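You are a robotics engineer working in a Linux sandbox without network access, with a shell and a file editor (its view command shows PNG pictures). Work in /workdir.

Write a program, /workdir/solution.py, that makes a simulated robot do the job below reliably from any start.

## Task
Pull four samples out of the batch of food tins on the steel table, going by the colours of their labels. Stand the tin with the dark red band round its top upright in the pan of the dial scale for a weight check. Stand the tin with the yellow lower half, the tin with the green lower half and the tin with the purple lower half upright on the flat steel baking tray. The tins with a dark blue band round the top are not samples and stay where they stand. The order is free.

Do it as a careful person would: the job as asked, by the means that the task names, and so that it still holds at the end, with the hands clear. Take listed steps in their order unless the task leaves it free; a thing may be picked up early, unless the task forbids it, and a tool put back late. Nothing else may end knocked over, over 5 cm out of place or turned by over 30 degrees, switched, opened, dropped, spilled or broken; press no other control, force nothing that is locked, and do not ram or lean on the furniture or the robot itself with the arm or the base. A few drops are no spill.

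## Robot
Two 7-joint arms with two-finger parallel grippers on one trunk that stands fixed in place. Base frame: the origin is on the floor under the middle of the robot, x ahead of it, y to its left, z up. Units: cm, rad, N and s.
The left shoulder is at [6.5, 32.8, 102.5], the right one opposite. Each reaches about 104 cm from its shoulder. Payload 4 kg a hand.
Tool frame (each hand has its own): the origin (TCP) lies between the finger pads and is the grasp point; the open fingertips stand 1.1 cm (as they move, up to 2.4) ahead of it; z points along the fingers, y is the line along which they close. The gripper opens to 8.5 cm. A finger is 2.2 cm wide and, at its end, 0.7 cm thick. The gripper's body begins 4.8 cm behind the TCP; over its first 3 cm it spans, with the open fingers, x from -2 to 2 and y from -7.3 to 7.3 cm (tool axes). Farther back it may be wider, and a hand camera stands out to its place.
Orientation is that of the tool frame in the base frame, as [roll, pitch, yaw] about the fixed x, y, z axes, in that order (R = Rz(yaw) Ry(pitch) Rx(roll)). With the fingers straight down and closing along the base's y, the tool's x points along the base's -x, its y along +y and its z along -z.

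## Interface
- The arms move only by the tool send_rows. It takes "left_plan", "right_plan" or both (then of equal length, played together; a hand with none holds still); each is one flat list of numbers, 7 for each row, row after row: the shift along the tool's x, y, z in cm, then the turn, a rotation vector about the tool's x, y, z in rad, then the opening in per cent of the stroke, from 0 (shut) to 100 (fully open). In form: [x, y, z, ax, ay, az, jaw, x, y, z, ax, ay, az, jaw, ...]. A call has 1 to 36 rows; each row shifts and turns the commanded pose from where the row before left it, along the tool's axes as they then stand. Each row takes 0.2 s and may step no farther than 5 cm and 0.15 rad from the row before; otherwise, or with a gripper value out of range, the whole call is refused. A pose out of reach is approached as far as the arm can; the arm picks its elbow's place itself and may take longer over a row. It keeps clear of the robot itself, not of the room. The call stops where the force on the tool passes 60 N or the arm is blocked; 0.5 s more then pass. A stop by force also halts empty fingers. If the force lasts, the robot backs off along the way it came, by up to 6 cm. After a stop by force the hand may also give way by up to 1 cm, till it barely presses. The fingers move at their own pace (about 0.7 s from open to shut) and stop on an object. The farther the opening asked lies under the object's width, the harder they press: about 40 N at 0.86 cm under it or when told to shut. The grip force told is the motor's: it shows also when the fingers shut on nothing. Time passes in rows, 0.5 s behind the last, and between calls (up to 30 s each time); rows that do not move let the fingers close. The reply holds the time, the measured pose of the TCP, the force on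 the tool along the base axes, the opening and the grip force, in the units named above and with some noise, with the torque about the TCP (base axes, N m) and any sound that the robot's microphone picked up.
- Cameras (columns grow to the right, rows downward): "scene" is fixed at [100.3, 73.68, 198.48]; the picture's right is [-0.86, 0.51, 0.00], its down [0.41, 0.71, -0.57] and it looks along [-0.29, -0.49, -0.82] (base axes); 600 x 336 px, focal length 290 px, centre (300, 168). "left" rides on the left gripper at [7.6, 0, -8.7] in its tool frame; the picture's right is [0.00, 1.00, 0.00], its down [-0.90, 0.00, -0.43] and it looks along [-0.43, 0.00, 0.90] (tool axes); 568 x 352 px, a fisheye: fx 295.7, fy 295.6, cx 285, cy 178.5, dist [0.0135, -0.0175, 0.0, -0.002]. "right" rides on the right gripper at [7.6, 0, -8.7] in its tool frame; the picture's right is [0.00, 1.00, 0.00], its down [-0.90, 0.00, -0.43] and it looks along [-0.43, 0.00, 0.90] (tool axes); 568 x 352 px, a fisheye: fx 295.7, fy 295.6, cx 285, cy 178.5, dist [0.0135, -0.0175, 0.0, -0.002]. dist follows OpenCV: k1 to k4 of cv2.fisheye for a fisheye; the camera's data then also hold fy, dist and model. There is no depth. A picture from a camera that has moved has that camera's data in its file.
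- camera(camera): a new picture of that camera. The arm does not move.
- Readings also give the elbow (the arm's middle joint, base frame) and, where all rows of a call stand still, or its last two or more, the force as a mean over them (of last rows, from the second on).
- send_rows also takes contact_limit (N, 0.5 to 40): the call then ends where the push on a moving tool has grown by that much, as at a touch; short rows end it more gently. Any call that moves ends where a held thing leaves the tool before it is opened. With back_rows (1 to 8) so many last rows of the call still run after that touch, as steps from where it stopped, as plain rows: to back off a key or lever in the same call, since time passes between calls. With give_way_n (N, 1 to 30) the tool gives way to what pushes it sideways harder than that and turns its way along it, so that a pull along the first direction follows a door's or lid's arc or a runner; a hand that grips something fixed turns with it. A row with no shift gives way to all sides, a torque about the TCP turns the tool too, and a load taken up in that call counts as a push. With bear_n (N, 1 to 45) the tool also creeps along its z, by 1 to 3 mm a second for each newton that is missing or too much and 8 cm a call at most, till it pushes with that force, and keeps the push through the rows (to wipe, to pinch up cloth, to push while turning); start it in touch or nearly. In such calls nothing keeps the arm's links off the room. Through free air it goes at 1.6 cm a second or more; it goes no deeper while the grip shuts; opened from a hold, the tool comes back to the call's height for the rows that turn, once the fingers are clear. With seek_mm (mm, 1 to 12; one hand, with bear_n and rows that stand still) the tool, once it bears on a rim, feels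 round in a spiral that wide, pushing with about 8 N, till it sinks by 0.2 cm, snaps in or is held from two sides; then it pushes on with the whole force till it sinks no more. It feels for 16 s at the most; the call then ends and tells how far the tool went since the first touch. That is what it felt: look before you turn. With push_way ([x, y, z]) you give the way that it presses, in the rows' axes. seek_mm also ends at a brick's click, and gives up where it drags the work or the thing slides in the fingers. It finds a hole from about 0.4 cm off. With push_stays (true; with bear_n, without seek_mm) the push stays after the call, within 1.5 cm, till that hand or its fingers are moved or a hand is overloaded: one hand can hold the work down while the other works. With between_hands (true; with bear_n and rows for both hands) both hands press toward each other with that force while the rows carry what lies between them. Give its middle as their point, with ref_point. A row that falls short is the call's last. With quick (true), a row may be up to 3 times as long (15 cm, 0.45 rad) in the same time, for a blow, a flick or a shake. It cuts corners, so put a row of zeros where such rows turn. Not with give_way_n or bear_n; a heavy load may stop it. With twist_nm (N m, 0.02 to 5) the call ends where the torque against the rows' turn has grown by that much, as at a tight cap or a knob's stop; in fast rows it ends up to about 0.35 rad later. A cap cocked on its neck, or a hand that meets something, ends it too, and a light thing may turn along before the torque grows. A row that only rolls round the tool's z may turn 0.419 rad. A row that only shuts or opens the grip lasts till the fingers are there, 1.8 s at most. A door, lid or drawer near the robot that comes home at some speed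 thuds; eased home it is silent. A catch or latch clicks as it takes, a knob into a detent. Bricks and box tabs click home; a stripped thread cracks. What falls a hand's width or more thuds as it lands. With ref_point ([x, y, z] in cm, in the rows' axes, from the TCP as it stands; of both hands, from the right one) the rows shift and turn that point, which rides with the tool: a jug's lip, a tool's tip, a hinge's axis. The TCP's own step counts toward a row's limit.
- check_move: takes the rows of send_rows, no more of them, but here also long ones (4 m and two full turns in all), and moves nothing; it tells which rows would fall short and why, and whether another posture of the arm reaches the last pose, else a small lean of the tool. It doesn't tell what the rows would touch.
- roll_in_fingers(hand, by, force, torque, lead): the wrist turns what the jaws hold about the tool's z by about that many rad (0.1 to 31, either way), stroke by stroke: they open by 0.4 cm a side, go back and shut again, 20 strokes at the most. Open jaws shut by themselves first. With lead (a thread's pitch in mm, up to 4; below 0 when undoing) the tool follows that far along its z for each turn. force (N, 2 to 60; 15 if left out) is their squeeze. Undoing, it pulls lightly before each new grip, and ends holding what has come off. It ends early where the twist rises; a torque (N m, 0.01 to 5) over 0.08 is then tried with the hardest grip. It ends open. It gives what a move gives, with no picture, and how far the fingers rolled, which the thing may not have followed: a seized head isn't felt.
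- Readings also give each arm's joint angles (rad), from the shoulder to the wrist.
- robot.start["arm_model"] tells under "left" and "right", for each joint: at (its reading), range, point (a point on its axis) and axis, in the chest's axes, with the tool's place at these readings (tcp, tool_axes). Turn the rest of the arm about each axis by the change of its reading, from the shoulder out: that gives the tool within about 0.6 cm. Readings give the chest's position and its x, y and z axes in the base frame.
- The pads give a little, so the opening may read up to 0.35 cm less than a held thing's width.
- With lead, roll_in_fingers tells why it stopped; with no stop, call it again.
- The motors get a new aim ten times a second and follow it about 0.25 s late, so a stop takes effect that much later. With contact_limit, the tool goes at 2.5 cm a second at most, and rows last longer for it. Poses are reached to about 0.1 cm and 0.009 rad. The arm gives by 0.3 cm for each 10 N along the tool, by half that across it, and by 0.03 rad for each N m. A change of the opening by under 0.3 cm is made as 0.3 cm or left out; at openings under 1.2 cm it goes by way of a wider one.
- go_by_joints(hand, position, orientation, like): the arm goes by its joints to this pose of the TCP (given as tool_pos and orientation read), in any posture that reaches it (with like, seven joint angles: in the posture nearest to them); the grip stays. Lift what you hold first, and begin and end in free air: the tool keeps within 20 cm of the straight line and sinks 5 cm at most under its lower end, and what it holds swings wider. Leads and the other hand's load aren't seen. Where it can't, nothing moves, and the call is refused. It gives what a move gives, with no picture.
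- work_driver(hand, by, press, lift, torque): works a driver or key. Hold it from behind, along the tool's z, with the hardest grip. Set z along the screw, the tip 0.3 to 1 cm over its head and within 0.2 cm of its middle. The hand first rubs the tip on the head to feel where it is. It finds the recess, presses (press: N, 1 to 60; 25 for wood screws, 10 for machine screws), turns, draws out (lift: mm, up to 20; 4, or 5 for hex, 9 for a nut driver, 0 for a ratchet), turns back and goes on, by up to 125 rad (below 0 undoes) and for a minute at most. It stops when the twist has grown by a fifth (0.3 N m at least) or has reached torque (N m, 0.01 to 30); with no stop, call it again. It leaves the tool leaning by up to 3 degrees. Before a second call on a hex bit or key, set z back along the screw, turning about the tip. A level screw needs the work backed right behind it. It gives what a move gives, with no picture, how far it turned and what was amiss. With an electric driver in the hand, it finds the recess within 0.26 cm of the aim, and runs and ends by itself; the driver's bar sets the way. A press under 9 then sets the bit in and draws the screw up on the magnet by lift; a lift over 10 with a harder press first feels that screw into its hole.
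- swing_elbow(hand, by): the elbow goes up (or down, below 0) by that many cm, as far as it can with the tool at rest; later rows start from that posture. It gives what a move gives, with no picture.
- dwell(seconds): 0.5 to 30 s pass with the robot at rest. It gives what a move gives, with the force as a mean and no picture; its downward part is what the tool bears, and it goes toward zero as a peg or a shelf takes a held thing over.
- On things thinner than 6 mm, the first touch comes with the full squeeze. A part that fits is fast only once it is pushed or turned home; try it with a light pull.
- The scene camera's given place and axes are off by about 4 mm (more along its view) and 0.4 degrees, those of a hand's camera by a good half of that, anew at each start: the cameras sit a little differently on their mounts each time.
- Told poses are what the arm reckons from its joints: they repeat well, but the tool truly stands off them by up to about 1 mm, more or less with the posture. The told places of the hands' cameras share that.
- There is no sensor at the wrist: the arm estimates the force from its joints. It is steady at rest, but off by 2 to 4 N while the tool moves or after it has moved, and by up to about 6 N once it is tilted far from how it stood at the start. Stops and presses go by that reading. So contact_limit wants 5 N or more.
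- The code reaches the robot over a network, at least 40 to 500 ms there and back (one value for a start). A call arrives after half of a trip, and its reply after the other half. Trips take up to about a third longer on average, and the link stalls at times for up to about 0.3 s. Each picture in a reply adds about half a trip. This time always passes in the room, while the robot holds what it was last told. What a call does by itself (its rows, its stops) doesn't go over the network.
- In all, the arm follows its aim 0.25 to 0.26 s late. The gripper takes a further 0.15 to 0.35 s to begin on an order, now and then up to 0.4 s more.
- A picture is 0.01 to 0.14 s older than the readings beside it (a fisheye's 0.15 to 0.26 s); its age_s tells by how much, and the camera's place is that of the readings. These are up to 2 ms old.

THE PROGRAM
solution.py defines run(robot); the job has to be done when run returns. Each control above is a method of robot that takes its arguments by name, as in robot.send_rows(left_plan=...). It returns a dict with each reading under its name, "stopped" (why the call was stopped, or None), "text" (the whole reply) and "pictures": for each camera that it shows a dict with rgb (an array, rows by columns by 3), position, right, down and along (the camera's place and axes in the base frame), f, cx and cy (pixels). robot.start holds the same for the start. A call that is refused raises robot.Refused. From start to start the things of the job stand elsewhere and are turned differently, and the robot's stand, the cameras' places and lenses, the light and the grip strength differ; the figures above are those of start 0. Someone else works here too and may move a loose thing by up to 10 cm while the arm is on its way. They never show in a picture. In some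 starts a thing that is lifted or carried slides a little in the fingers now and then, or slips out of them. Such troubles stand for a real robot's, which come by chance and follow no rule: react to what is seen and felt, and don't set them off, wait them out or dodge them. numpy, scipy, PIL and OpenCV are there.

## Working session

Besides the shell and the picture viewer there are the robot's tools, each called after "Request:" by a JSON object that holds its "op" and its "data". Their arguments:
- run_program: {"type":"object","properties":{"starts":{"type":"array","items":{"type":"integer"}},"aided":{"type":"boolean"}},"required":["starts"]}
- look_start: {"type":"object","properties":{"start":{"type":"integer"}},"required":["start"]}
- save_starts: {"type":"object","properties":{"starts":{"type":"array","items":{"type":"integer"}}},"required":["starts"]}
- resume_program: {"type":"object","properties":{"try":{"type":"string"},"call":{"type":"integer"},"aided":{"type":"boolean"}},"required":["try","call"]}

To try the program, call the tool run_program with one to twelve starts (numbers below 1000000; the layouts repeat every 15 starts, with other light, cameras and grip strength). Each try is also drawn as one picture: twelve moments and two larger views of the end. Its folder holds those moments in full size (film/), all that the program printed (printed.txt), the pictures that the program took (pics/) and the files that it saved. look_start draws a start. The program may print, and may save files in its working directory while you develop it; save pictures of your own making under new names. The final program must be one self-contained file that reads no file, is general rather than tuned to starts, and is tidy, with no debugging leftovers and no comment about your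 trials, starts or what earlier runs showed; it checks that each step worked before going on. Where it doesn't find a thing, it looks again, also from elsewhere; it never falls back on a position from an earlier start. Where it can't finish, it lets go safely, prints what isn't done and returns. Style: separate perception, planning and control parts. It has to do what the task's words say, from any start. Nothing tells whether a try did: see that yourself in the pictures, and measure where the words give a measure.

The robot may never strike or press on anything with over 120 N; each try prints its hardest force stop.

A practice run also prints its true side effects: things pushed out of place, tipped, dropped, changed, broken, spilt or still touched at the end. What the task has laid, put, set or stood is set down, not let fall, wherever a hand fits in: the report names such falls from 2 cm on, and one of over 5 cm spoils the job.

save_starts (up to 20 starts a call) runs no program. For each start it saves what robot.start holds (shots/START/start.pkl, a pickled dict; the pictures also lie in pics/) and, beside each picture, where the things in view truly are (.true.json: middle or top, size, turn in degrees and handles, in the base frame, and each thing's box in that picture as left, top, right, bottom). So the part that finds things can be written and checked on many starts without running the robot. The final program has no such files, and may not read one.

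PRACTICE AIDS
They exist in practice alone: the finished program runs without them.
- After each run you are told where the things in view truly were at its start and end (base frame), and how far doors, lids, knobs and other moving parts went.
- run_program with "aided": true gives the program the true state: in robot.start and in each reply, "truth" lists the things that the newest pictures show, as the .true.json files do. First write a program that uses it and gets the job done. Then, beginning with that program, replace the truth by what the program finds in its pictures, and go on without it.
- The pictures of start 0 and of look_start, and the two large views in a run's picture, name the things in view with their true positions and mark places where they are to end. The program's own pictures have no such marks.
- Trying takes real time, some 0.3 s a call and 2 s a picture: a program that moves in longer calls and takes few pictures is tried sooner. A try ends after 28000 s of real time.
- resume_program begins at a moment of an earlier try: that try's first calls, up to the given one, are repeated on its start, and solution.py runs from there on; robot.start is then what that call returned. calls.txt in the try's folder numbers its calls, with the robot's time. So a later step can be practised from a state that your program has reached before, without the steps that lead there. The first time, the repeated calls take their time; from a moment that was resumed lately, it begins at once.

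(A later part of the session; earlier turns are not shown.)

Request:
{"op": "run_program", "data": {"starts": [0,8,1,2,6,10], "aided": true}}

```text
start 0: the program ran to its end; ended at 307 s after 172 calls; force stops 0; side effects: none; picture: runs/009_start0/film.png
truly, at the start (base frame, cm): peach halves tin middle [71.2, 10.7, 95.5], turned -114.0 degrees; scale pan top [83.7, -11.3, 112.8], turned 135.0 degrees; sweetcorn tin middle [60.8, 18.8, 95.5], turned -40.0 degrees; baking tray top [87.6, 42.5, 90.4], turned 47.0 degrees; garden peas tin middle [43.9, 8.6, 95.5], turned 60.0 degrees; black cherries tin middle [57.9, -5.0, 95.5], turned -4.0 degrees; coconut milk tin middle [58.7, -20.5, 95.5], turned 135.0 degrees; coconut milk tin middle [49.5, -11.3, 95.5], turned 135.0 degrees; coconut milk tin middle [40.3, -2.1, 95.5], turned 135.0 degrees
truly, at the end (base frame, cm): peach halves tin middle [83.8, -10.9, 118.2], turned -132.0 degrees; scale pan top [83.7, -11.3, 112.7], turned 135.0 degrees; sweetcorn tin middle [88.0, 35.2, 95.9], turned -25.0 degrees; baking tray top [87.6, 42.5, 90.4], turned 47.0 degrees; garden peas tin middle [84.0, 47.2, 95.9], turned 112.0 degrees; black cherries tin middle [76.3, 38.2, 95.9], turned -7.0 degrees; first aid box door middle [65.1, -36.9, 159.8], turned to 0.0 degrees (shut 0.0, open 110.0); coconut milk tin middle [58.7, -20.5, 95.5], turned 135.0 degrees; coconut milk tin middle [49.5, -11.3, 95.5], turned 135.0 degrees; fire blanket middle [53.2, -56.1, 162.6], slid to 0.0 (shut 0.0, open 20.0)
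truly, parts that move: first aid box door turns from 0 (shut) to 110 (open) degrees: 0 at the start, 0 to 0 on the way, 0 at the end; fire blanket slides from 0 (shut) to 200 (open) mm: 0 at the start, 0 to 0 on the way, 0 at the end; dial scale needle turns from -60 (shut) to 380 (open) degrees: -0 at the start, -0 to 33.3 on the way, 33.3 at the end; dial scale cradle slides from -2 (shut) to 16 (open) mm: -0 at the start, -0 to 1.4 on the way, 1.4 at the end
Looking again: the left hand didn't get where it was going (stopped in row 8 (left hand): the held thing left the tool; the commanded pose is now the measured one).
Looking again: the tin has slid in the fingers.
cpu 35 pics 48 t 307.0

start 8: the program ran to its end; ended at 280 s after 158 calls; force stops 0; side effects: none; picture: runs/009_start8/film.png
truly, at the start (base frame, cm): peach halves tin middle [44.6, 50.9, 95.5], turned -14.0 degrees; scale pan top [67.2, 46.2, 112.8], turned -180.0 degrees; sweetcorn tin middle [27.4, 48.4, 95.5], turned 34.0 degrees; baking tray top [34.1, 76.5, 90.4], turned -180.0 degrees; garden peas tin middle [30.8, 32.6, 95.5], turned -9.0 degrees; black cherries tin middle [44.9, 39.5, 95.5], turned -5.0 degrees; baking tray middle [34.1, 76.5, 90.9], turned -180.0 degrees; induction hob front left knob middle [8.6, -50.5, 96.5], turned to 0.0 degrees (shut 0.0, open 170.0); egg middle [53.8, 80.3, 96.6], turned 176.0 degrees; egg middle [56.3, 75.2, 96.6], turned -166.0 degrees; egg middle [58.0, 72.4, 99.5], turned 139.0 degrees; egg middle [55.0, 83.1, 99.9], turned 7.0 degrees
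truly, at the end (base frame, cm): peach halves tin middle [66.3, 45.9, 118.2], turned 19.0 degrees; scale pan top [67.2, 46.2, 112.7], turned -180.0 degrees; sweetcorn tin middle [29.5, 81.6, 95.9], turned 2.0 degrees; garden peas tin middle [23.6, 70.6, 95.9], turned -19.0 degrees; black cherries tin middle [35.4, 70.5, 95.9], turned 15.0 degrees; coconut milk tin middle [30.0, 22.0, 95.5], turned 180.0 degrees; coconut milk tin middle [43.0, 22.0, 95.5], turned 180.0 degrees; scale pan middle [67.2, 46.2, 114.5], turned -180.0 degrees; coconut milk tin middle [56.0, 22.0, 95.5], turned 180.0 degrees; dial scale needle middle [58.9, 54.0, 100.6], turned to 33.4 degrees (shut -60.0, open 380.0); dial scale middle [65.1, 48.3, 99.8], turned -135.0 degrees
truly, parts that move: induction hob front left knob turns from 0 (shut) to 170 (open) degrees: 0 at the start, 0 to 0 on the way, 0 at the end; dial scale needle turns from -60 (shut) to 380 (open) degrees: -0 at the start, -0 to 33.4 on the way, 33.4 at the end; dial scale cradle slides from -2 (shut) to 16 (open) mm: -0 at the start, -0 to 1.4 on the way, 1.4 at the end; first aid box door turns from 0 (shut) to 110 (open) degrees: 0 at the start, 0 to 0 on the way, 0 at the end
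Looking again: the purple tin isn't where it was.
cpu 33 pics 44 t 279.5

start 1: the program ran to its end; ended at 289 s after 155 calls; force stops 0; side effects: none; picture: runs/009_start1/film.png
truly, at the start (base frame, cm): peach halves tin middle [65.6, 3.5, 95.5], turned -137.0 degrees; scale pan top [80.2, -14.8, 112.8], turned 135.0 degrees; sweetcorn tin middle [62.1, 14.3, 95.5], turned -129.0 degrees; baking tray top [78.2, 30.0, 90.4], turned 135.0 degrees; garden peas tin middle [46.1, 9.3, 95.5], turned -94.0 degrees; black cherries tin middle [52.6, -3.4, 95.5], turned -55.0 degrees; coconut milk tin middle [55.2, -24.0, 95.5], turned 135.0 degrees; coconut milk tin middle [46.0, -14.8, 95.5], turned 135.0 degrees; coconut milk tin middle [36.8, -5.7, 95.5], turned 135.0 degrees; dial scale cradle middle [80.2, -14.8, 112.0], slid to -0.0 (shut -0.2, open 1.6); scale pan middle [80.2, -14.8, 114.7], turned 135.0 degrees; dial scale middle [80.2, -11.8, 99.8], turned -180.0 degrees; dial scale needle middle [80.2, -3.5, 100.7], turned to -0.0 degrees (shut -60.0, open 380.0)
truly, at the end (base frame, cm): peach halves tin middle [80.2, -14.8, 118.2], turned -139.0 degrees; scale pan top [80.2, -14.8, 112.7], turned 135.0 degrees; sweetcorn tin middle [78.9, 36.6, 95.9], turned -113.0 degrees; baking tray top [78.2, 30.0, 90.4], turned 135.0 degrees; garden peas tin middle [75.2, 24.6, 95.9], turned -70.0 degrees; black cherries tin middle [66.3, 33.7, 95.9], turned -17.0 degrees; coconut milk tin middle [55.2, -24.0, 95.5], turned 135.0 degrees; coconut milk tin middle [46.0, -14.8, 95.5], turned 135.0 degrees; first aid box door middle [61.5, -40.4, 159.8], turned to 0.0 degrees (shut 0.0, open 110.0); coconut milk tin middle [36.8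, -5.7, 95.5], turned 135.0 degrees; fire blanket middle [49.6, -59.7, 162.6], slid to 0.0 (shut 0.0, open 20.0)
truly, parts that move: dial scale cradle slides from -2 (shut) to 16 (open) mm: -0 at the start, -0 to 1.4 on the way, 1.4 at the end; dial scale needle turns from -60 (shut) to 380 (open) degrees: -0 at the start, -0 to 33.3 on the way, 33.3 at the end; first aid box door turns from 0 (shut) to 110 (open) degrees: 0 at the start, 0 to 0 on the way, 0 at the end; fire blanket slides from 0 (shut) to 200 (open) mm: 0 at the start, 0 to 0 on the way, 0 at the end
cpu 35 pics 39 t 289.3

start 2: the program ran to its end; ended at 285 s after 148 calls; force stops 0; side effects: none; picture: runs/009_start2/film.png
truly, at the start (base frame, cm): peach halves tin middle [63.1, -6.3, 95.5], turned 108.0 degrees; scale pan top [80.2, -21.9, 112.8], turned 135.0 degrees; sweetcorn tin middle [56.4, 6.6, 95.5], turned -140.0 degrees; baking tray top [78.2, 22.9, 90.4], turned 135.0 degrees; garden peas tin middle [45.2, 2.8, 95.5], turned -58.0 degrees; black cherries tin middle [52.3, -13.6, 95.5], turned 44.0 degrees; coconut milk tin middle [55.2, -31.1, 95.5], turned 135.0 degrees; coconut milk tin middle [46.0, -21.9, 95.5], turned 135.0 degrees; coconut milk tin middle [36.8, -12.7, 95.5], turned 135.0 degrees; dial scale cradle middle [80.2, -21.9, 112.0], slid to -0.0 (shut -0.2, open 1.6); scale pan middle [80.2, -21.9, 114.7], turned 135.0 degrees; dial scale middle [80.2, -18.9, 99.8], turned -180.0 degrees; dial scale needle middle [80.2, -10.5, 100.7], turned to -0.0 degrees (shut -60.0, open 380.0)
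truly, at the end (base frame, cm): peach halves tin middle [80.0, -22.2, 118.2], turned 91.0 degrees; scale pan top [80.2, -21.9, 112.7], turned 135.0 degrees; sweetcorn tin middle [78.9, 29.8, 95.9], turned -133.0 degrees; baking tray top [78.2, 22.9, 90.4], turned 135.0 degrees; garden peas tin middle [75.1, 17.8, 95.9], turned -18.0 degrees; black cherries tin middle [66.5, 26.3, 95.9], turned 114.0 degrees; coconut milk tin middle [46.0, -21.9, 95.5], turned 135.0 degrees; coconut milk tin middle [55.2, -31.1, 95.5], turned 135.0 degrees; coconut milk tin middle [36.8, -12.7, 95.5], turned 135.0 degrees; first aid box door middle [61.5, -47.5, 159.8], turned to 0.0 degrees (shut 0.0, open 110.0)
truly, parts that move: dial scale cradle slides from -2 (shut) to 16 (open) mm: -0 at the start, -0 to 1.4 on the way, 1.4 at the end; dial scale needle turns from -60 (shut) to 380 (open) degrees: -0 at the start, -0 to 33.4 on the way, 33.4 at the end; first aid box door turns from 0 (shut) to 110 (open) degrees: 0 at the start, 0 to 0 on the way, 0 at the end
cpu 33 pics 37 t 284.7

start 6: the program ran to its end; ended at 358 s after 195 calls; force stops 0; side effects: none; picture: runs/009_start6/film.png
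truly, at the start (base frame, cm): peach halves tin middle [65.5, 10.0, 95.5], turned -149.0 degrees; scale pan top [80.2, -7.8, 112.8], turned 135.0 degrees; sweetcorn tin middle [58.3, 18.5, 95.5], turned -26.0 degrees; baking tray top [78.2, 37.0, 90.4], turned 135.0 degrees; garden peas tin middle [41.6, 12.5, 95.5], turned -67.0 degrees; black cherries tin middle [53.7, 2.8, 95.5], turned -109.0 degrees; coconut milk tin middle [55.2, -17.0, 95.5], turned 135.0 degrees; coconut milk tin middle [46.0, -7.8, 95.5], turned 135.0 degrees; coconut milk tin middle [36.8, 1.4, 95.5], turned 135.0 degrees; dial scale cradle middle [80.2, -7.8, 112.0], slid to -0.0 (shut -0.2, open 1.6); scale pan middle [80.2, -7.8, 114.7], turned 135.0 degrees; dial scale middle [80.2, -4.8, 99.8], turned -180.0 degrees
truly, at the end (base frame, cm): peach halves tin middle [79.3, -7.1, 118.2], turned -151.0 degrees; scale pan top [80.2, -7.8, 112.7], turned 135.0 degrees; sweetcorn tin middle [78.7, 43.8, 95.9], turned -1.0 degrees; baking tray top [78.2, 37.0, 90.4], turned 135.0 degrees; garden peas tin middle [75.0, 31.9, 95.9], turned -45.0 degrees; black cherries tin middle [66.7, 40.4, 95.9], turned -71.0 degrees; fire blanket middle [49.6, -52.6, 162.6], slid to 0.0 (shut 0.0, open 20.0); coconut milk tin middle [55.2, -17.0, 95.5], turned 135.0 degrees; coconut milk tin middle [46.0, -7.8, 95.5], turned 135.0 degrees
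truly, parts that move: dial scale cradle slides from -2 (shut) to 16 (open) mm: -0 at the start, -0 to 1.4 on the way, 1.4 at the end; fire blanket slides from 0 (shut) to 200 (open) mm: 0 at the start, 0 to 0 on the way, 0 at the end; dial scale needle turns from -60 (shut) to 380 (open) degrees: -0 at the start, -0 to 33.4 on the way, 33.4 at the end; first aid box door turns from 0 (shut) to 110 (open) degrees: 0 at the start, 0 to 0 on the way, 0 at the end
Looking again: the green tin isn't where it was.
Looking again: the left hand didn't get where it was going (stopped in row 9 (left hand): the held thing left the tool; the commanded pose is now the measured one).
cpu 37 pics 49 t 358.1

start 10: the program ran to its end; ended at 294 s after 145 calls; force stops 0; side effects: none; picture: runs/009_start10/film.png
truly, at the start (base frame, cm): peach halves tin middle [58.7, 7.4, 95.5], turned -43.0 degrees; scale pan top [80.2, -14.8, 112.8], turned 135.0 degrees; sweetcorn tin middle [49.6, 14.4, 95.5], turned 106.0 degrees; baking tray top [78.2, 30.0, 90.4], turned 135.0 degrees; garden peas tin middle [42.9, 6.2, 95.5], turned -141.0 degrees; black cherries tin middle [54.3, -4.5, 95.5], turned 98.0 degrees; coconut milk tin middle [55.2, -24.0, 95.5], turned 135.0 degrees; coconut milk tin middle [46.0, -14.8, 95.5], turned 135.0 degrees; coconut milk tin middle [36.8, -5.7, 95.5], turned 135.0 degrees
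truly, at the end (base frame, cm): peach halves tin middle [80.0, -14.9, 118.2], turned -67.0 degrees; scale pan top [80.2, -14.8, 112.7], turned 135.0 degrees; sweetcorn tin middle [79.0, 36.9, 95.9], turned 162.0 degrees; baking tray top [78.2, 30.0, 90.4], turned 135.0 degrees; garden peas tin middle [75.0, 25.0, 95.9], turned -111.0 degrees; black cherries tin middle [66.8, 33.6, 95.9], turned 156.0 degrees; coconut milk tin middle [55.2, -24.0, 95.5], turned 135.0 degrees; coconut milk tin middle [46.0, -14.8, 95.5], turned 135.0 degrees; first aid box door middle [61.5, -40.4, 159.8], turned to 0.0 degrees (shut 0.0, open 110.0); coconut milk tin middle [36.8, -5.7, 95.5], turned 135.0 degrees; fire blanket middle [49.6, -59.7, 162.6], slid to 0.0 (shut 0.0, open 20.0)
truly, parts that move: first aid box door turns from 0 (shut) to 110 (open) degrees: 0 at the start, 0 to 0 on the way, 0 at the end; fire blanket slides from 0 (shut) to 200 (open) mm: 0 at the start, 0 to 0 on the way, 0 at the end; dial scale cradle slides from -2 (shut) to 16 (open) mm: -0 at the start, -0 to 1.4 on the way, 1.4 at the end; dial scale needle turns from -60 (shut) to 380 (open) degrees: -0 at the start, -0 to 33.3 on the way, 33.3 at the end
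cpu 35 pics 38 t 294.3
```

```bash
cd /workdir; cat > dev/summ.sh <<'E'
#!/bin/bash
for d in /workdir/runs/$1; do echo "== $(basename $d)"; grep -E "TRANSFER|PRINT|fit_lid|slide|REFUSED|check " $d/log.txt | sed -E 's/TRANSFER (...)[a-z]* (.)[a-z]* (True|False) cost ([0-9.]*) tilt ([0-9]*).*/| \1 \2 \3 c\4 t\5/; s/ True//; s/ *fit_lid \[[^]]*\] */fit/; s/ *slide /s/; s/PRINT Looking again: /!!/; s/ *#[0-9]* check .*/CHK/; s/\(stopped in row[^:]*: (.{25}).*/(\1)/' | tr '\n' ' ' | tr -s ' '; echo; done
E
chmod +x dev/summ.sh; dev/summ.sh '009*'; grep -h "find_pan" runs/009*/log.txt | awk '{print $2, $3, $NF}' | sort | awk '{k=($1>1?"multi":"one")" "$2; a[k]=a[k]" "$3} END{for(k in a) print k, substr(a[k],1,400)}'; grep -h "scene" runs/009*/log.txt | grep -o "?[a-z?]*\[[^]]*\]/[0-9.]*" | sort | uniq -c | sort -rn | head -30
```

```text
== 009_start0
| yel l c1.1 t40 fit[0.1 0.45] 0.65 #34 pic8 left slide s0.3 !!the left hand didn't get where it was going (the held thing left the t) | yel l c0.9 t40 fit[0. 0.05] 0.64 #53 pic13 left slide s0.3 #58 pic16 left slide s1.2 | gre l c2.1 t35 fit[0. 0.3] 0.57 #75 pic21 left slide s3.9 #77 pic22 left slide s3.9 !!the tin has slid in the fingers. | gre l c2.2 t35 fit[0.15 0.25] 0.58 #96 pic27 left slide s0.3 | pur l c2.2 t20 fit[0.3 0.4] 0.49 #118 pic34 left slide s0.3 | red r c3.1 t65 fit[1.25 0.25] 0.57 #143 pic41 right slide s0.0 
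== 009_start1
| yel l c0.9 t30 fit[0. 0.25] 0.58 #46 pic9 left slide s0.3 | gre l c1.0 t30 fit[0. 0.5] 0.58 #79 pic18 left slide s0.6 | pur l c1.4 t30 fit[-0.2 0.15] 0.58 #101 pic25 left slide s0.3 | red r c3.0 t55 fit[-0.15 0.55] 0.52 #126 pic32 right slide s0.0 
== 009_start10
| yel l c1.7 t30 fit[0.5 0.2] 0.57 #46 pic9 left slide s0.3 | gre l c1.3 t25 fit[-0.1 0.1] 0.58 #68 pic16 left slide s0.3 | pur l c2.7 t25 fit[0.35 0.05] 0.56 #90 pic23 left slide s0.3 | red r c3.0 t55 fit[ 0.35 -0.1 ] 0.53 #115 pic30 right slide s0.6 #122 pic33 right slide s1.2 
== 009_start2
| yel l c1.1 t25 fit[0.05 0.3 ] 0.57 #46 pic9 left slide s0.3 | gre l c1.1 t30 fit[0.2 0.05] 0.52 #73 pic16 left slide s0.3 | pur l c2.2 t20 fit[-0.25 -0.1 ] 0.51 #94 pic23 left slide s0.3 | red r c2.7 t55 fit[ 0.25 -0.15] 0.53 #119 pic30 right slide s0.3 
== 009_start6
| yel l c1.0 t30 fit[0.35 0.25] 0.49 #46 pic9 left slide s0.6 | gre l c1.3 t25 fit[2.8 1.05] 0.13 !!the green tin isn't where it was. | gre l c1.8 t25 fit[-0.05 0.15] 0.52 #101 pic23 left slide s0.3 !!the left hand didn't get where it was going (the held thing left the t) | gre l c0.9 t30 fit[-0.2 0.15] 0.51 #119 pic28 left slide s0.3 | pur l c1.4 t30 fit[-0.05 0.2 ] 0.56 #141 pic35 left slide s0.3 | red r c3.1 t60 fit[ 0.15 -0.1 ] 0.56 #166 pic42 right slide s0.0 
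== 009_start8
| yel l c1.9 t20 fit[-0.05 0. ] 0.52 #43 pic9 left slide s0.3 | pur l c1.5 t25 fit[-0.75 2.85] 0.07 !!the purple tin isn't where it was. | pur l c1.4 t20 fit[0.05 0.2 ] 0.55 #91 pic23 left slide s0.3 | gre l c2.4 t20 fit[-0.25 0.1 ] 0.53 #113 pic30 left slide s0.3 | red l c2.9 t40 fit[0.25 0.4 ] 0.50 #135 pic37 left slide s0.0 
one 12.0  0.00 0.02 0.02 0.02 0.03 0.03 0.03 0.03 0.04 0.04 0.04 0.04 0.05 0.05 0.05 0.06 0.06 0.06 0.06 0.06 0.06 0.06 0.06 0.06 0.06 0.06 0.06 0.07 0.07 0.08 0.08 0.08 0.15 0.17 0.20 0.20 0.21 0.22 0.23 0.24 0.38
one 55.0  0.21 0.30 0.31 0.33 0.35 0.38 0.43
multi 2.5  0.16 0.16 0.23 0.24 0.28 0.29 0.29 0.29 0.30 0.30 0.30 0.30 0.31 0.31 0.32 0.33 0.34 0.34 0.36 0.37 0.38 0.38 0.38 0.38 0.38 0.38 0.38 0.39 0.41 0.42 0.42 0.42 0.42 0.43 0.46 0.54 0.16 0.21 0.21 0.28 0.28 0.28 0.29 0.29 0.29 0.29 0.29 0.29 0.30 0.30 0.35 0.35 0.36 0.37 0.38 0.38 0.38 0.38 0.39 0.39 0.40 0.40 0.41 0.41 0.41 0.27 0.28 0.27 0.28
multi 12.0  0.02 0.03 0.04 0.04 0.04 0.06 0.06 0.06 0.07 0.07 0.07 0.08 0.08 0.08 0.08 0.08 0.08 0.08 0.08 0.09 0.09 0.09 0.09 0.09 0.09 0.10 0.19 0.19 0.20 0.39 0.39 0.39 0.41 0.41 0.41 0.14 0.19 0.21 0.39 0.39 0.39 0.39 0.41 0.41 0.43 0.43 0.44 0.44 0.44 0.44 0.14 0.19 0.21 0.37 0.39 0.39 0.40 0.41 0.42 0.21 0.24 0.37 0.39 0.39 0.39 0.41 0.41 0.37 0.37 0.39 0.39 0.40 0.41 0.37 0.37 0.39 0.40 0.41
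multi 55.0  0.19 0.20 0.19
one 2.5  0.19 0.21 0.23 0.24 0.30 0.30 0.30 0.31 0.31 0.32 0.32 0.34 0.34 0.34 0.34 0.34 0.36 0.37 0.38 0.38 0.38 0.38 0.39 0.41 0.42 0.42 0.42 0.42 0.43
      6 ?gr[41.5, 12.6]/0.00
      4 ?ye[78.5, 43.8]/0.00
      4 ?bl[36.5, -12.9]/0.00
      3 ?ye[29.5, 81.6]/0.00
      3 ?re[83.6, -11.1, 112.8]/0.00
      3 ?re[80.0, -14.8, 112.8]/0.00
      3 ?re[79.9, -14.9, 112.8]/0.00
      3 ?re[79.8, -22.2, 112.8]/0.00
      3 ?re[79.1, -7.2, 112.8]/0.00
      3 ?re[66.1, 45.9, 112.8]/0.00
      2 ?ye[88.3, 34.9]/0.00
      2 ?ye[88.1, 34.8]/0.00
      2 ?ye[88.0, 35.2]/0.00
      2 ?ye[87.7, 35.4]/0.00
      2 ?ye[79.5, 37.1]/0.00
      2 ?ye[79.0, 44.1]/0.00
      2 ?ye[78.8, 36.7]/0.00
      2 ?ye[78.8, 36.3]/0.00
      2 ?ye[78.8, 29.8]/0.00
      2 ?ye[78.7, 43.9]/0.00
      2 ?ye[78.7, 37.0]/0.00
      2 ?ye[78.7, 36.9]/0.00
      2 ?ye[78.7, 36.3]/0.00
      2 ?ye[78.6, 29.8]/0.00
      2 ?ye[78.5, 43.9]/0.00
      2 ?ye[78.5, 36.3]/0.00
      2 ?ye[78.4, 43.7]/0.00
      2 ?re[70.4, 10.8]/0.00
      2 ?re[65.0, 10.3]/0.00
      2 ?pu[76.5, 37.9]/0.00
```

Request:
{"op": "run_program", "data": {"starts": [103,104,105,106,107,108,109,110,111,112,113,114]}}

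```text
start 103: the program ran to its end; ended at 247 s after 128 calls; force stops 0; side effects: none; picture: runs/010_start103/film.png
truly, at the start (base frame, cm): peach halves tin middle [63.4, 6.6, 95.5], turned 99.0 degrees; scale pan top [80.2, -14.8, 112.8], turned 135.0 degrees; sweetcorn tin middle [53.7, 15.8, 95.5], turned -48.0 degrees; baking tray top [78.2, 30.0, 90.4], turned 135.0 degrees; garden peas tin middle [43.5, 4.9, 95.5], turned 66.0 degrees; black cherries tin middle [50.6, -2.7, 95.5], turned 44.0 degrees; coconut milk tin middle [55.2, -24.0, 95.5], turned 135.0 degrees; coconut milk tin middle [46.0, -14.8, 95.5], turned 135.0 degrees; coconut milk tin middle [36.8, -5.7, 95.5], turned 135.0 degrees
truly, at the end (base frame, cm): peach halves tin middle [80.1, -14.9, 118.2], turned 78.0 degrees; scale pan top [80.2, -14.8, 112.7], turned 135.0 degrees; sweetcorn tin middle [78.6, 36.6, 95.9], turned -25.0 degrees; baking tray top [78.2, 30.0, 90.4], turned 135.0 degrees; garden peas tin middle [75.2, 24.6, 95.9], turned 111.0 degrees; black cherries tin middle [66.5, 33.5, 95.9], turned 84.0 degrees; coconut milk tin middle [55.2, -24.0, 95.5], turned 135.0 degrees; coconut milk tin middle [46.0, -14.8, 95.5], turned 135.0 degrees; first aid box door middle [61.5, -40.4, 159.8], turned to 0.0 degrees (shut 0.0, open 110.0); coconut milk tin middle [36.8, -5.7, 95.5], turned 135.0 degrees; fire blanket middle [49.6, -59.7, 162.6], slid to 0.0 (shut 0.0, open 20.0)
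truly, parts that move: first aid box door turns from 0 (shut) to 110 (open) degrees: 0 at the start, 0 to 0 on the way, 0 at the end; fire blanket slides from 0 (shut) to 200 (open) mm: 0 at the start, 0 to 0 on the way, 0 at the end; dial scale cradle slides from -2 (shut) to 16 (open) mm: -0 at the start, -0 to 1.4 on the way, 1.4 at the end; dial scale needle turns from -60 (shut) to 380 (open) degrees: -0 at the start, -0 to 33.3 on the way, 33.3 at the end
cpu 33 pics 35 t 247.0

start 104: the program ran to its end; ended at 311 s after 188 calls; force stops 0; side effects: none; picture: runs/010_start104/film.png
truly, at the start (base frame, cm): peach halves tin middle [71.8, 8.7, 95.5], turned -102.0 degrees; scale pan top [83.7, -11.3, 112.8], turned 135.0 degrees; sweetcorn tin middle [61.0, 21.9, 95.5], turned -117.0 degrees; baking tray top [81.8, 33.5, 90.4], turned 135.0 degrees; garden peas tin middle [51.3, 6.2, 95.5], turned -37.0 degrees; black cherries tin middle [58.1, -4.8, 95.5], turned -81.0 degrees; coconut milk tin middle [58.7, -20.5, 95.5], turned 135.0 degrees; coconut milk tin middle [49.5, -11.3, 95.5], turned 135.0 degrees; coconut milk tin middle [40.3, -2.1, 95.5], turned 135.0 degrees
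truly, at the end (base frame, cm): peach halves tin middle [84.0, -11.4, 118.2], turned -103.0 degrees; scale pan top [83.7, -11.3, 112.7], turned 135.0 degrees; sweetcorn tin middle [82.3, 40.5, 95.9], turned -99.0 degrees; garden peas tin middle [78.4, 28.5, 95.9], turned -24.0 degrees; black cherries tin middle [70.3, 37.1, 95.9], turned -86.0 degrees; coconut milk tin middle [58.7, -20.5, 95.5], turned 135.0 degrees; coconut milk tin middle [49.5, -11.3, 95.5], turned 135.0 degrees; first aid box door middle [65.1, -36.9, 159.8], turned to 0.0 degrees (shut 0.0, open 110.0); fire blanket middle [53.2, -56.1, 162.6], slid to 0.0 (shut 0.0, open 20.0)
truly, parts that move: first aid box door turns from 0 (shut) to 110 (open) degrees: 0 at the start, 0 to 0 on the way, 0 at the end; fire blanket slides from 0 (shut) to 200 (open) mm: 0 at the start, 0 to 0 on the way, 0 at the end; dial scale cradle slides from -2 (shut) to 16 (open) mm: -0 at the start, -0 to 1.4 on the way, 1.4 at the end; dial scale needle turns from -60 (shut) to 380 (open) degrees: -0 at the start, -0 to 33.3 on the way, 33.3 at the end
cpu 40 pics 45 t 310.5

start 105: the program ran to its end; ended at 364 s after 308 calls; force stops 0; side effects: none; picture: runs/010_start105/film.png
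truly, at the start (base frame, cm): peach halves tin middle [71.2, 10.7, 95.5], turned -114.0 degrees; scale pan top [83.7, -11.3, 112.8], turned 135.0 degrees; sweetcorn tin middle [60.8, 18.8, 95.5], turned -40.0 degrees; baking tray top [87.6, 42.5, 90.4], turned 47.0 degrees; garden peas tin middle [43.9, 8.6, 95.5], turned 60.0 degrees; black cherries tin middle [57.9, -5.0, 95.5], turned -4.0 degrees; coconut milk tin middle [58.7, -20.5, 95.5], turned 135.0 degrees; coconut milk tin middle [49.5, -11.3, 95.5], turned 135.0 degrees; coconut milk tin middle [40.3, -2.1, 95.5], turned 135.0 degrees
truly, at the end (base frame, cm): peach halves tin middle [82.6, -10.9, 118.2], turned -132.0 degrees; scale pan top [83.7, -11.3, 112.7], turned 135.0 degrees; sweetcorn tin middle [88.1, 35.1, 95.9], turned -24.0 degrees; baking tray top [87.6, 42.5, 90.4], turned 47.0 degrees; garden peas tin middle [84.6, 47.1, 95.9], turned 118.0 degrees; black cherries tin middle [76.7, 38.3, 95.9], turned 35.0 degrees; first aid box door middle [65.1, -36.9, 159.8], turned to 0.0 degrees (shut 0.0, open 110.0); coconut milk tin middle [58.7, -20.5, 95.5], turned 135.0 degrees; coconut milk tin middle [49.5, -11.3, 95.5], turned 135.0 degrees; fire blanket middle [53.2, -56.1, 162.6], slid to 0.0 (shut 0.0, open 20.0)
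truly, parts that move: first aid box door turns from 0 (shut) to 110 (open) degrees: 0 at the start, 0 to 0 on the way, 0 at the end; fire blanket slides from 0 (shut) to 200 (open) mm: 0 at the start, 0 to 0 on the way, 0 at the end; dial scale needle turns from -60 (shut) to 380 (open) degrees: -0 at the start, -0 to 33.4 on the way, 33.4 at the end; dial scale cradle slides from -2 (shut) to 16 (open) mm: -0 at the start, -0 to 1.4 on the way, 1.4 at the end
Looking again: there was nothing under the tin.
Looking again: the purple tin isn't where it was.
cpu 56 pics 47 t 364.4

start 106: the program ran to its end; ended at 300 s after 158 calls; force stops 0; side effects: none; picture: runs/010_start106/film.png
truly, at the start (base frame, cm): peach halves tin middle [65.6, 3.5, 95.5], turned -137.0 degrees; scale pan top [80.2, -14.8, 112.8], turned 135.0 degrees; sweetcorn tin middle [62.1, 14.3, 95.5], turned -129.0 degrees; baking tray top [78.2, 30.0, 90.4], turned 135.0 degrees; garden peas tin middle [46.1, 9.3, 95.5], turned -94.0 degrees; black cherries tin middle [52.6, -3.4, 95.5], turned -55.0 degrees; coconut milk tin middle [55.2, -24.0, 95.5], turned 135.0 degrees; coconut milk tin middle [46.0, -14.8, 95.5], turned 135.0 degrees; coconut milk tin middle [36.8, -5.7, 95.5], turned 135.0 degrees; dial scale cradle middle [80.2, -14.8, 112.0], slid to -0.0 (shut -0.2, open 1.6); scale pan middle [80.2, -14.8, 114.7], turned 135.0 degrees; dial scale middle [80.2, -11.8, 99.8], turned -180.0 degrees; dial scale needle middle [80.2, -3.5, 100.7], turned to -0.0 degrees (shut -60.0, open 380.0)
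truly, at the end (base frame, cm): peach halves tin middle [79.9, -14.1, 118.2], turned -140.0 degrees; scale pan top [80.2, -14.8, 112.7], turned 135.0 degrees; sweetcorn tin middle [78.7, 36.9, 95.9], turned -108.0 degrees; baking tray top [78.2, 30.0, 90.4], turned 135.0 degrees; garden peas tin middle [75.1, 24.9, 95.9], turned -70.0 degrees; black cherries tin middle [66.7, 33.5, 95.9], turned -78.0 degrees; coconut milk tin middle [55.2, -24.0, 95.5], turned 135.0 degrees; coconut milk tin middle [46.0, -14.8, 95.5], turned 135.0 degrees; first aid box door middle [61.5, -40.4, 159.8], turned to 0.0 degrees (shut 0.0, open 110.0); coconut milk tin middle [36.8, -5.7, 95.5], turned 135.0 degrees; fire blanket middle [49.6, -59.7, 162.6], slid to 0.0 (shut 0.0, open 20.0)
truly, parts that move: dial scale cradle slides from -2 (shut) to 16 (open) mm: -0 at the start, -0 to 1.4 on the way, 1.4 at the end; dial scale needle turns from -60 (shut) to 380 (open) degrees: -0 at the start, -0 to 33.4 on the way, 33.4 at the end; first aid box door turns from 0 (shut) to 110 (open) degrees: 0 at the start, 0 to 0 on the way, 0 at the end; fire blanket slides from 0 (shut) to 200 (open) mm: 0 at the start, 0 to 0 on the way, 0 at the end
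Looking again: the purple tin isn't where it was.
cpu 38 pics 42 t 300.4

start 107: the program ran to its end; ended at 306 s after 143 calls; force stops 0; side effects: none; picture: runs/010_start107/film.png
truly, at the start (base frame, cm): peach halves tin middle [63.1, -6.3, 95.5], turned 108.0 degrees; scale pan top [80.2, -21.9, 112.8], turned 135.0 degrees; sweetcorn tin middle [56.4, 6.6, 95.5], turned -140.0 degrees; baking tray top [78.2, 22.9, 90.4], turned 135.0 degrees; garden peas tin middle [45.2, 2.8, 95.5], turned -58.0 degrees; black cherries tin middle [52.3, -13.6, 95.5], turned 44.0 degrees; coconut milk tin middle [46.0, -21.9, 95.5], turned 135.0 degrees; coconut milk tin middle [55.2, -31.1, 95.5], turned 135.0 degrees; coconut milk tin middle [36.8, -12.7, 95.5], turned 135.0 degrees; dial scale cradle middle [80.2, -21.9, 112.0], slid to -0.0 (shut -0.2, open 1.6); scale pan middle [80.2, -21.9, 114.7], turned 135.0 degrees
truly, at the end (base frame, cm): peach halves tin middle [80.4, -21.7, 118.2], turned 92.0 degrees; scale pan top [80.2, -21.9, 112.7], turned 135.0 degrees; sweetcorn tin middle [79.0, 29.5, 95.9], turned -98.0 degrees; baking tray top [78.2, 22.9, 90.4], turned 135.0 degrees; garden peas tin middle [74.9, 18.0, 95.9], turned -33.0 degrees; black cherries tin middle [66.3, 26.6, 95.9], turned 113.0 degrees; coconut milk tin middle [46.0, -21.9, 95.5], turned 135.0 degrees; coconut milk tin middle [55.2, -31.1, 95.5], turned 135.0 degrees; coconut milk tin middle [36.8, -12.7, 95.5], turned 135.0 degrees; first aid box door middle [61.5, -47.5, 159.8], turned to 0.0 degrees (shut 0.0, open 110.0)
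truly, parts that move: dial scale cradle slides from -2 (shut) to 16 (open) mm: -0 at the start, -0 to 1.4 on the way, 1.4 at the end; first aid box door turns from 0 (shut) to 110 (open) degrees: 0 at the start, 0 to 0 on the way, 0 at the end; dial scale needle turns from -60 (shut) to 380 (open) degrees: -0 at the start, -0 to 33.3 on the way, 33.3 at the end
Looking again: the yellow tin isn't where it was.
cpu 32 pics 39 t 306.1

start 108: the program ran to its end; ended at 236 s after 130 calls; force stops 0; side effects: none; picture: runs/010_start108/film.png
truly, at the start (base frame, cm): peach halves tin middle [64.3, -5.9, 95.5], turned -62.0 degrees; scale pan top [80.2, -21.9, 112.8], turned 135.0 degrees; sweetcorn tin middle [51.3, 8.7, 95.5], turned 96.0 degrees; baking tray top [77.7, 25.8, 90.4], turned 49.0 degrees; garden peas tin middle [48.1, -2.8, 95.5], turned 46.0 degrees; black cherries tin middle [56.8, -13.8, 95.5], turned -62.0 degrees; coconut milk tin middle [46.0, -21.9, 95.5], turned 135.0 degrees; coconut milk tin middle [55.2, -31.1, 95.5], turned 135.0 degrees; coconut milk tin middle [36.8, -12.7, 95.5], turned 135.0 degrees; dial scale cradle middle [80.2, -21.9, 112.0], slid to -0.0 (shut -0.2, open 1.6); scale pan middle [80.2, -21.9, 114.7], turned 135.0 degrees
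truly, at the end (base frame, cm): peach halves tin middle [80.0, -21.9, 118.2], turned -79.0 degrees; scale pan top [80.2, -21.9, 112.7], turned 135.0 degrees; sweetcorn tin middle [78.5, 18.7, 95.9], turned 128.0 degrees; baking tray top [77.7, 25.8, 90.4], turned 49.0 degrees; garden peas tin middle [74.4, 30.7, 95.9], turned 85.0 degrees; black cherries tin middle [66.3, 21.7, 95.9], turned -60.0 degrees; coconut milk tin middle [46.0, -21.9, 95.5], turned 135.0 degrees; coconut milk tin middle [55.2, -31.1, 95.5], turned 135.0 degrees; coconut milk tin middle [36.8, -12.7, 95.5], turned 135.0 degrees; first aid box door middle [61.5, -47.5, 159.8], turned to 0.0 degrees (shut 0.0, open 110.0)
truly, parts that move: dial scale cradle slides from -2 (shut) to 16 (open) mm: -0 at the start, -0 to 1.4 on the way, 1.4 at the end; first aid box door turns from 0 (shut) to 110 (open) degrees: 0 at the start, 0 to 0 on the way, 0 at the end; dial scale needle turns from -60 (shut) to 380 (open) degrees: -0 at the start, -0 to 33.4 on the way, 33.4 at the end
cpu 29 pics 36 t 235.9

start 109: the program ran to its end; ended at 386 s after 212 calls; force stops 0; side effects: none; picture: runs/010_start109/film.png
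truly, at the start (base frame, cm): peach halves tin middle [64.3, 1.3, 95.5], turned -96.0 degrees; scale pan top [80.2, -14.8, 112.8], turned 135.0 degrees; sweetcorn tin middle [59.8, 15.6, 95.5], turned 29.0 degrees; baking tray top [78.2, 30.0, 90.4], turned 135.0 degrees; garden peas tin middle [44.5, 2.3, 95.5], turned 158.0 degrees; black cherries tin middle [54.4, -8.4, 95.5], turned 83.0 degrees; coconut milk tin middle [55.2, -24.0, 95.5], turned 135.0 degrees; coconut milk tin middle [46.0, -14.8, 95.5], turned 135.0 degrees; coconut milk tin middle [36.8, -5.7, 95.5], turned 135.0 degrees
truly, at the end (base frame, cm): peach halves tin middle [80.3, -14.5, 118.2], turned -113.0 degrees; scale pan top [80.2, -14.8, 112.7], turned 135.0 degrees; sweetcorn tin middle [78.5, 37.0, 95.9], turned 77.0 degrees; baking tray top [78.2, 30.0, 90.4], turned 135.0 degrees; garden peas tin middle [75.0, 24.9, 95.9], turned -140.0 degrees; black cherries tin middle [66.5, 33.6, 95.9], turned 79.0 degrees; coconut milk tin middle [55.2, -24.0, 95.5], turned 135.0 degrees; coconut milk tin middle [46.0, -14.8, 95.5], turned 135.0 degrees; coconut milk tin middle [36.8, -5.7, 95.5], turned 135.0 degrees; fire blanket middle [49.6, -59.7, 162.6], slid to 0.0 (shut 0.0, open 20.0)
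truly, parts that move: fire blanket slides from 0 (shut) to 200 (open) mm: 0 at the start, 0 to 0 on the way, 0 at the end; dial scale cradle slides from -2 (shut) to 16 (open) mm: -0 at the start, -0 to 1.4 on the way, 1.4 at the end; first aid box door turns from 0 (shut) to 110 (open) degrees: 0 at the start, 0 to 0 on the way, 0 at the end; dial scale needle turns from -60 (shut) to 380 (open) degrees: -0 at the start, -0 to 33.4 on the way, 33.3 at the end
Looking again: the yellow tin isn't where it was.
cpu 45 pics 51 t 386.2

start 110: the program ran to its end; ended at 301 s after 144 calls; force stops 0; side effects: none; picture: runs/010_start110/film.png
truly, at the start (base frame, cm): peach halves tin middle [65.1, 5.9, 95.5], turned -104.0 degrees; scale pan top [80.2, -14.8, 112.8], turned 135.0 degrees; sweetcorn tin middle [56.6, 16.3, 95.5], turned -160.0 degrees; baking tray top [78.2, 30.0, 90.4], turned 135.0 degrees; garden peas tin middle [47.9, 7.1, 95.5], turned 13.0 degrees; black cherries tin middle [56.1, -2.1, 95.5], turned -71.0 degrees; coconut milk tin middle [55.2, -24.0, 95.5], turned 135.0 degrees; coconut milk tin middle [46.0, -14.8, 95.5], turned 135.0 degrees; coconut milk tin middle [36.8, -5.7, 95.5], turned 135.0 degrees
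truly, at the end (base frame, cm): peach halves tin middle [80.3, -14.6, 118.2], turned -124.0 degrees; scale pan top [80.2, -14.8, 112.7], turned 135.0 degrees; sweetcorn tin middle [78.3, 37.0, 95.9], turned -168.0 degrees; baking tray top [78.2, 30.0, 90.4], turned 135.0 degrees; garden peas tin middle [74.6, 25.0, 95.9], turned 29.0 degrees; black cherries tin middle [66.9, 33.2, 95.9], turned -50.0 degrees; coconut milk tin middle [55.2, -24.0, 95.5], turned 135.0 degrees; coconut milk tin middle [46.0, -14.8, 95.5], turned 135.0 degrees; first aid box door middle [61.5, -40.4, 159.8], turned to 0.0 degrees (shut 0.0, open 110.0); coconut milk tin middle [36.8, -5.7, 95.5], turned 135.0 degrees; fire blanket middle [49.6, -59.7, 162.6], slid to 0.0 (shut 0.0, open 20.0)
truly, parts that move: first aid box door turns from 0 (shut) to 110 (open) degrees: 0 at the start, 0 to 0 on the way, 0 at the end; fire blanket slides from 0 (shut) to 200 (open) mm: 0 at the start, 0 to 0 on the way, 0 at the end; dial scale cradle slides from -2 (shut) to 16 (open) mm: -0 at the start, -0 to 1.4 on the way, 1.4 at the end; dial scale needle turns from -60 (shut) to 380 (open) degrees: -0 at the start, -0 to 33.4 on the way, 33.4 at the end
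Looking again: the green tin isn't where it was.
cpu 29 pics 39 t 300.7

start 111: the program ran to its end; ended at 337 s after 190 calls; force stops 0; side effects: none; picture: runs/010_start111/film.png
truly, at the start (base frame, cm): peach halves tin middle [65.5, 10.0, 95.5], turned -149.0 degrees; scale pan top [80.2, -7.8, 112.8], turned 135.0 degrees; sweetcorn tin middle [58.3, 18.5, 95.5], turned -26.0 degrees; baking tray top [78.2, 37.0, 90.4], turned 135.0 degrees; garden peas tin middle [41.6, 12.5, 95.5], turned -67.0 degrees; black cherries tin middle [53.7, 2.8, 95.5], turned -109.0 degrees; coconut milk tin middle [55.2, -17.0, 95.5], turned 135.0 degrees; coconut milk tin middle [46.0, -7.8, 95.5], turned 135.0 degrees; coconut milk tin middle [36.8, 1.4, 95.5], turned 135.0 degrees
truly, at the end (base frame, cm): peach halves tin middle [80.0, -7.8, 118.2], turned -151.0 degrees; scale pan top [80.2, -7.8, 112.7], turned 135.0 degrees; sweetcorn tin middle [79.1, 43.5, 95.9], turned 20.0 degrees; baking tray top [78.2, 37.0, 90.4], turned 135.0 degrees; garden peas tin middle [75.4, 31.4, 95.9], turned -23.0 degrees; black cherries tin middle [67.0, 40.2, 95.9], turned -71.0 degrees; first aid box door middle [61.5, -33.3, 159.8], turned to 0.0 degrees (shut 0.0, open 110.0); fire blanket middle [49.6, -52.6, 162.6], slid to 0.0 (shut 0.0, open 20.0); coconut milk tin middle [55.2, -17.0, 95.5], turned 135.0 degrees; coconut milk tin middle [46.0, -7.8, 95.5], turned 135.0 degrees
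truly, parts that move: first aid box door turns from 0 (shut) to 110 (open) degrees: 0 at the start, 0 to 0 on the way, 0 at the end; fire blanket slides from 0 (shut) to 200 (open) mm: 0 at the start, 0 to 0 on the way, 0 at the end; dial scale cradle slides from -2 (shut) to 16 (open) mm: -0 at the start, -0 to 1.4 on the way, 1.4 at the end; dial scale needle turns from -60 (shut) to 380 (open) degrees: -0 at the start, -0 to 33.3 on the way, 33.3 at the end
Looking again: the yellow tin isn't where it was.
Looking again: the left hand didn't get where it was going (stopped in row 7 (left hand): the held thing left the tool; the commanded pose is now the measured one).
Looking again: the left hand didn't get where it was going (stopped in row 1 (left hand): the held thing left the tool; the commanded pose is now the measured one).
cpu 42 pics 51 t 337.2

start 112: the program ran to its end; ended at 317 s after 191 calls; force stops 0; side effects: none; picture: runs/010_start112/film.png
truly, at the start (base frame, cm): peach halves tin middle [67.4, 8.3, 95.5], turned -158.0 degrees; scale pan top [80.2, -14.8, 112.8], turned 135.0 degrees; sweetcorn tin middle [54.2, 16.8, 95.5], turned -26.0 degrees; baking tray top [78.2, 30.0, 90.4], turned 135.0 degrees; garden peas tin middle [45.0, 0.6, 95.5], turned -75.0 degrees; black cherries tin middle [58.3, -3.9, 95.5], turned 147.0 degrees; coconut milk tin middle [55.2, -24.0, 95.5], turned 135.0 degrees; coconut milk tin middle [46.0, -14.8, 95.5], turned 135.0 degrees; coconut milk tin middle [36.8, -5.7, 95.5], turned 135.0 degrees
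truly, at the end (base frame, cm): peach halves tin middle [79.3, -14.8, 118.2], turned -175.0 degrees; scale pan top [80.2, -14.8, 112.7], turned 135.0 degrees; sweetcorn tin middle [78.6, 37.0, 95.9], turned -5.0 degrees; baking tray top [78.2, 30.0, 90.4], turned 135.0 degrees; garden peas tin middle [66.5, 33.5, 95.9], turned -74.0 degrees; black cherries tin middle [75.1, 25.1, 95.9], turned 180.0 degrees; coconut milk tin middle [55.2, -24.0, 95.5], turned 135.0 degrees; coconut milk tin middle [46.0, -14.8, 95.5], turned 135.0 degrees; first aid box door middle [61.5, -40.4, 159.8], turned to 0.0 degrees (shut 0.0, open 110.0); coconut milk tin middle [36.8, -5.7, 95.5], turned 135.0 degrees; fire blanket middle [49.6, -59.7, 162.6], slid to 0.0 (shut 0.0, open 20.0)
truly, parts that move: first aid box door turns from 0 (shut) to 110 (open) degrees: 0 at the start, 0 to 0 on the way, 0 at the end; fire blanket slides from 0 (shut) to 200 (open) mm: 0 at the start, 0 to 0 on the way, 0 at the end; dial scale cradle slides from -2 (shut) to 16 (open) mm: -0 at the start, -0 to 1.4 on the way, 1.4 at the end; dial scale needle turns from -60 (shut) to 380 (open) degrees: -0 at the start, -0 to 34.8 on the way, 33.3 at the end
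Looking again: the left hand didn't get where it was going (stopped in row 6 (left hand): the held thing left the tool; the commanded pose is now the measured one).
Looking again: the left hand didn't get where it was going (stopped in row 11 (left hand): the held thing left the tool; the commanded pose is now the measured one).
cpu 39 pics 49 t 317.1

start 113: the program ran to its end; ended at 298 s after 123 calls; force stops 0; side effects: none; picture: runs/010_start113/film.png
truly, at the start (base frame, cm): peach halves tin middle [44.6, 50.9, 95.5], turned -14.0 degrees; scale pan top [67.2, 46.2, 112.8], turned -180.0 degrees; sweetcorn tin middle [27.4, 48.4, 95.5], turned 34.0 degrees; baking tray top [34.1, 76.5, 90.4], turned -180.0 degrees; garden peas tin middle [30.8, 32.6, 95.5], turned -9.0 degrees; black cherries tin middle [44.9, 39.5, 95.5], turned -5.0 degrees; baking tray middle [34.1, 76.5, 90.9], turned -180.0 degrees; induction hob front left knob middle [8.6, -50.5, 96.5], turned to 0.0 degrees (shut 0.0, open 170.0); egg middle [53.8, 80.3, 96.6], turned 176.0 degrees; egg middle [58.0, 72.4, 99.5], turned 139.0 degrees; egg middle [55.0, 83.1, 99.9], turned 7.0 degrees
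truly, at the end (base frame, cm): peach halves tin middle [66.9, 46.4, 118.2], turned 19.0 degrees; scale pan top [67.2, 46.2, 112.7], turned -180.0 degrees; sweetcorn tin middle [30.2, 81.4, 95.9], turned 2.0 degrees; baking tray top [34.1, 76.5, 90.4], turned 180.0 degrees; garden peas tin middle [23.2, 70.6, 95.9], turned -18.0 degrees; black cherries tin middle [35.6, 70.5, 95.9], turned 7.0 degrees; coconut milk tin middle [43.0, 22.0, 95.5], turned 180.0 degrees; coconut milk tin middle [30.0, 22.0, 95.5], turned 180.0 degrees; scale pan middle [67.2, 46.2, 114.5], turned -180.0 degrees; coconut milk tin middle [56.0, 22.0, 95.5], turned 180.0 degrees; dial scale middle [65.1, 48.3, 99.8], turned -135.0 degrees
truly, parts that move: induction hob front left knob turns from 0 (shut) to 170 (open) degrees: 0 at the start, 0 to 0 on the way, 0 at the end; dial scale cradle slides from -2 (shut) to 16 (open) mm: -0 at the start, -0 to 1.6 on the way, 1.4 at the end; first aid box door turns from 0 (shut) to 110 (open) degrees: 0 at the start, 0 to 0 on the way, 0 at the end; dial scale needle turns from -60 (shut) to 380 (open) degrees: -0 at the start, -0 to 33.4 on the way, 33.4 at the end
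cpu 36 pics 36 t 298.1

start 114: the program ran to its end; ended at 312 s after 143 calls; force stops 0; side effects: none; picture: runs/010_start114/film.png
truly, at the start (base frame, cm): peach halves tin middle [72.1, 1.5, 95.5], turned 58.0 degrees; scale pan top [83.7, -18.4, 112.8], turned 135.0 degrees; sweetcorn tin middle [58.5, 5.3, 95.5], turned 177.0 degrees; baking tray top [81.8, 26.4, 90.4], turned 135.0 degrees; garden peas tin middle [51.8, -2.8, 95.5], turned -140.0 degrees; black cherries tin middle [63.4, -8.2, 95.5], turned -142.0 degrees; coconut milk tin middle [49.5, -18.4, 95.5], turned 135.0 degrees; coconut milk tin middle [58.7, -27.6, 95.5], turned 135.0 degrees; coconut milk tin middle [40.3, -9.2, 95.5], turned 135.0 degrees
truly, at the end (base frame, cm): peach halves tin middle [83.7, -18.6, 118.2], turned 56.0 degrees; scale pan top [83.7, -18.4, 112.7], turned 135.0 degrees; sweetcorn tin middle [82.0, 33.3, 95.9], turned -163.0 degrees; baking tray top [81.8, 26.4, 90.4], turned 135.0 degrees; garden peas tin middle [78.2, 21.3, 95.9], turned -126.0 degrees; black cherries tin middle [70.0, 30.1, 95.9], turned -108.0 degrees; coconut milk tin middle [49.5, -18.4, 95.5], turned 135.0 degrees; coconut milk tin middle [58.7, -27.6, 95.5], turned 135.0 degrees; coconut milk tin middle [40.3, -9.2, 95.5], turned 135.0 degrees
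truly, parts that move: dial scale cradle slides from -2 (shut) to 16 (open) mm: -0 at the start, -0 to 1.4 on the way, 1.4 at the end; first aid box door turns from 0 (shut) to 110 (open) degrees: 0 at the start, 0 to 0 on the way, 0 at the end; dial scale needle turns from -60 (shut) to 380 (open) degrees: -0 at the start, -0 to 33.4 on the way, 33.4 at the end; fire blanket slides from 0 (shut) to 200 (open) mm: 0 at the start, 0 to 0 on the way, 0 at the end
Looking again: the yellow tin isn't where it was.
cpu 32 pics 39 t 312.2
```

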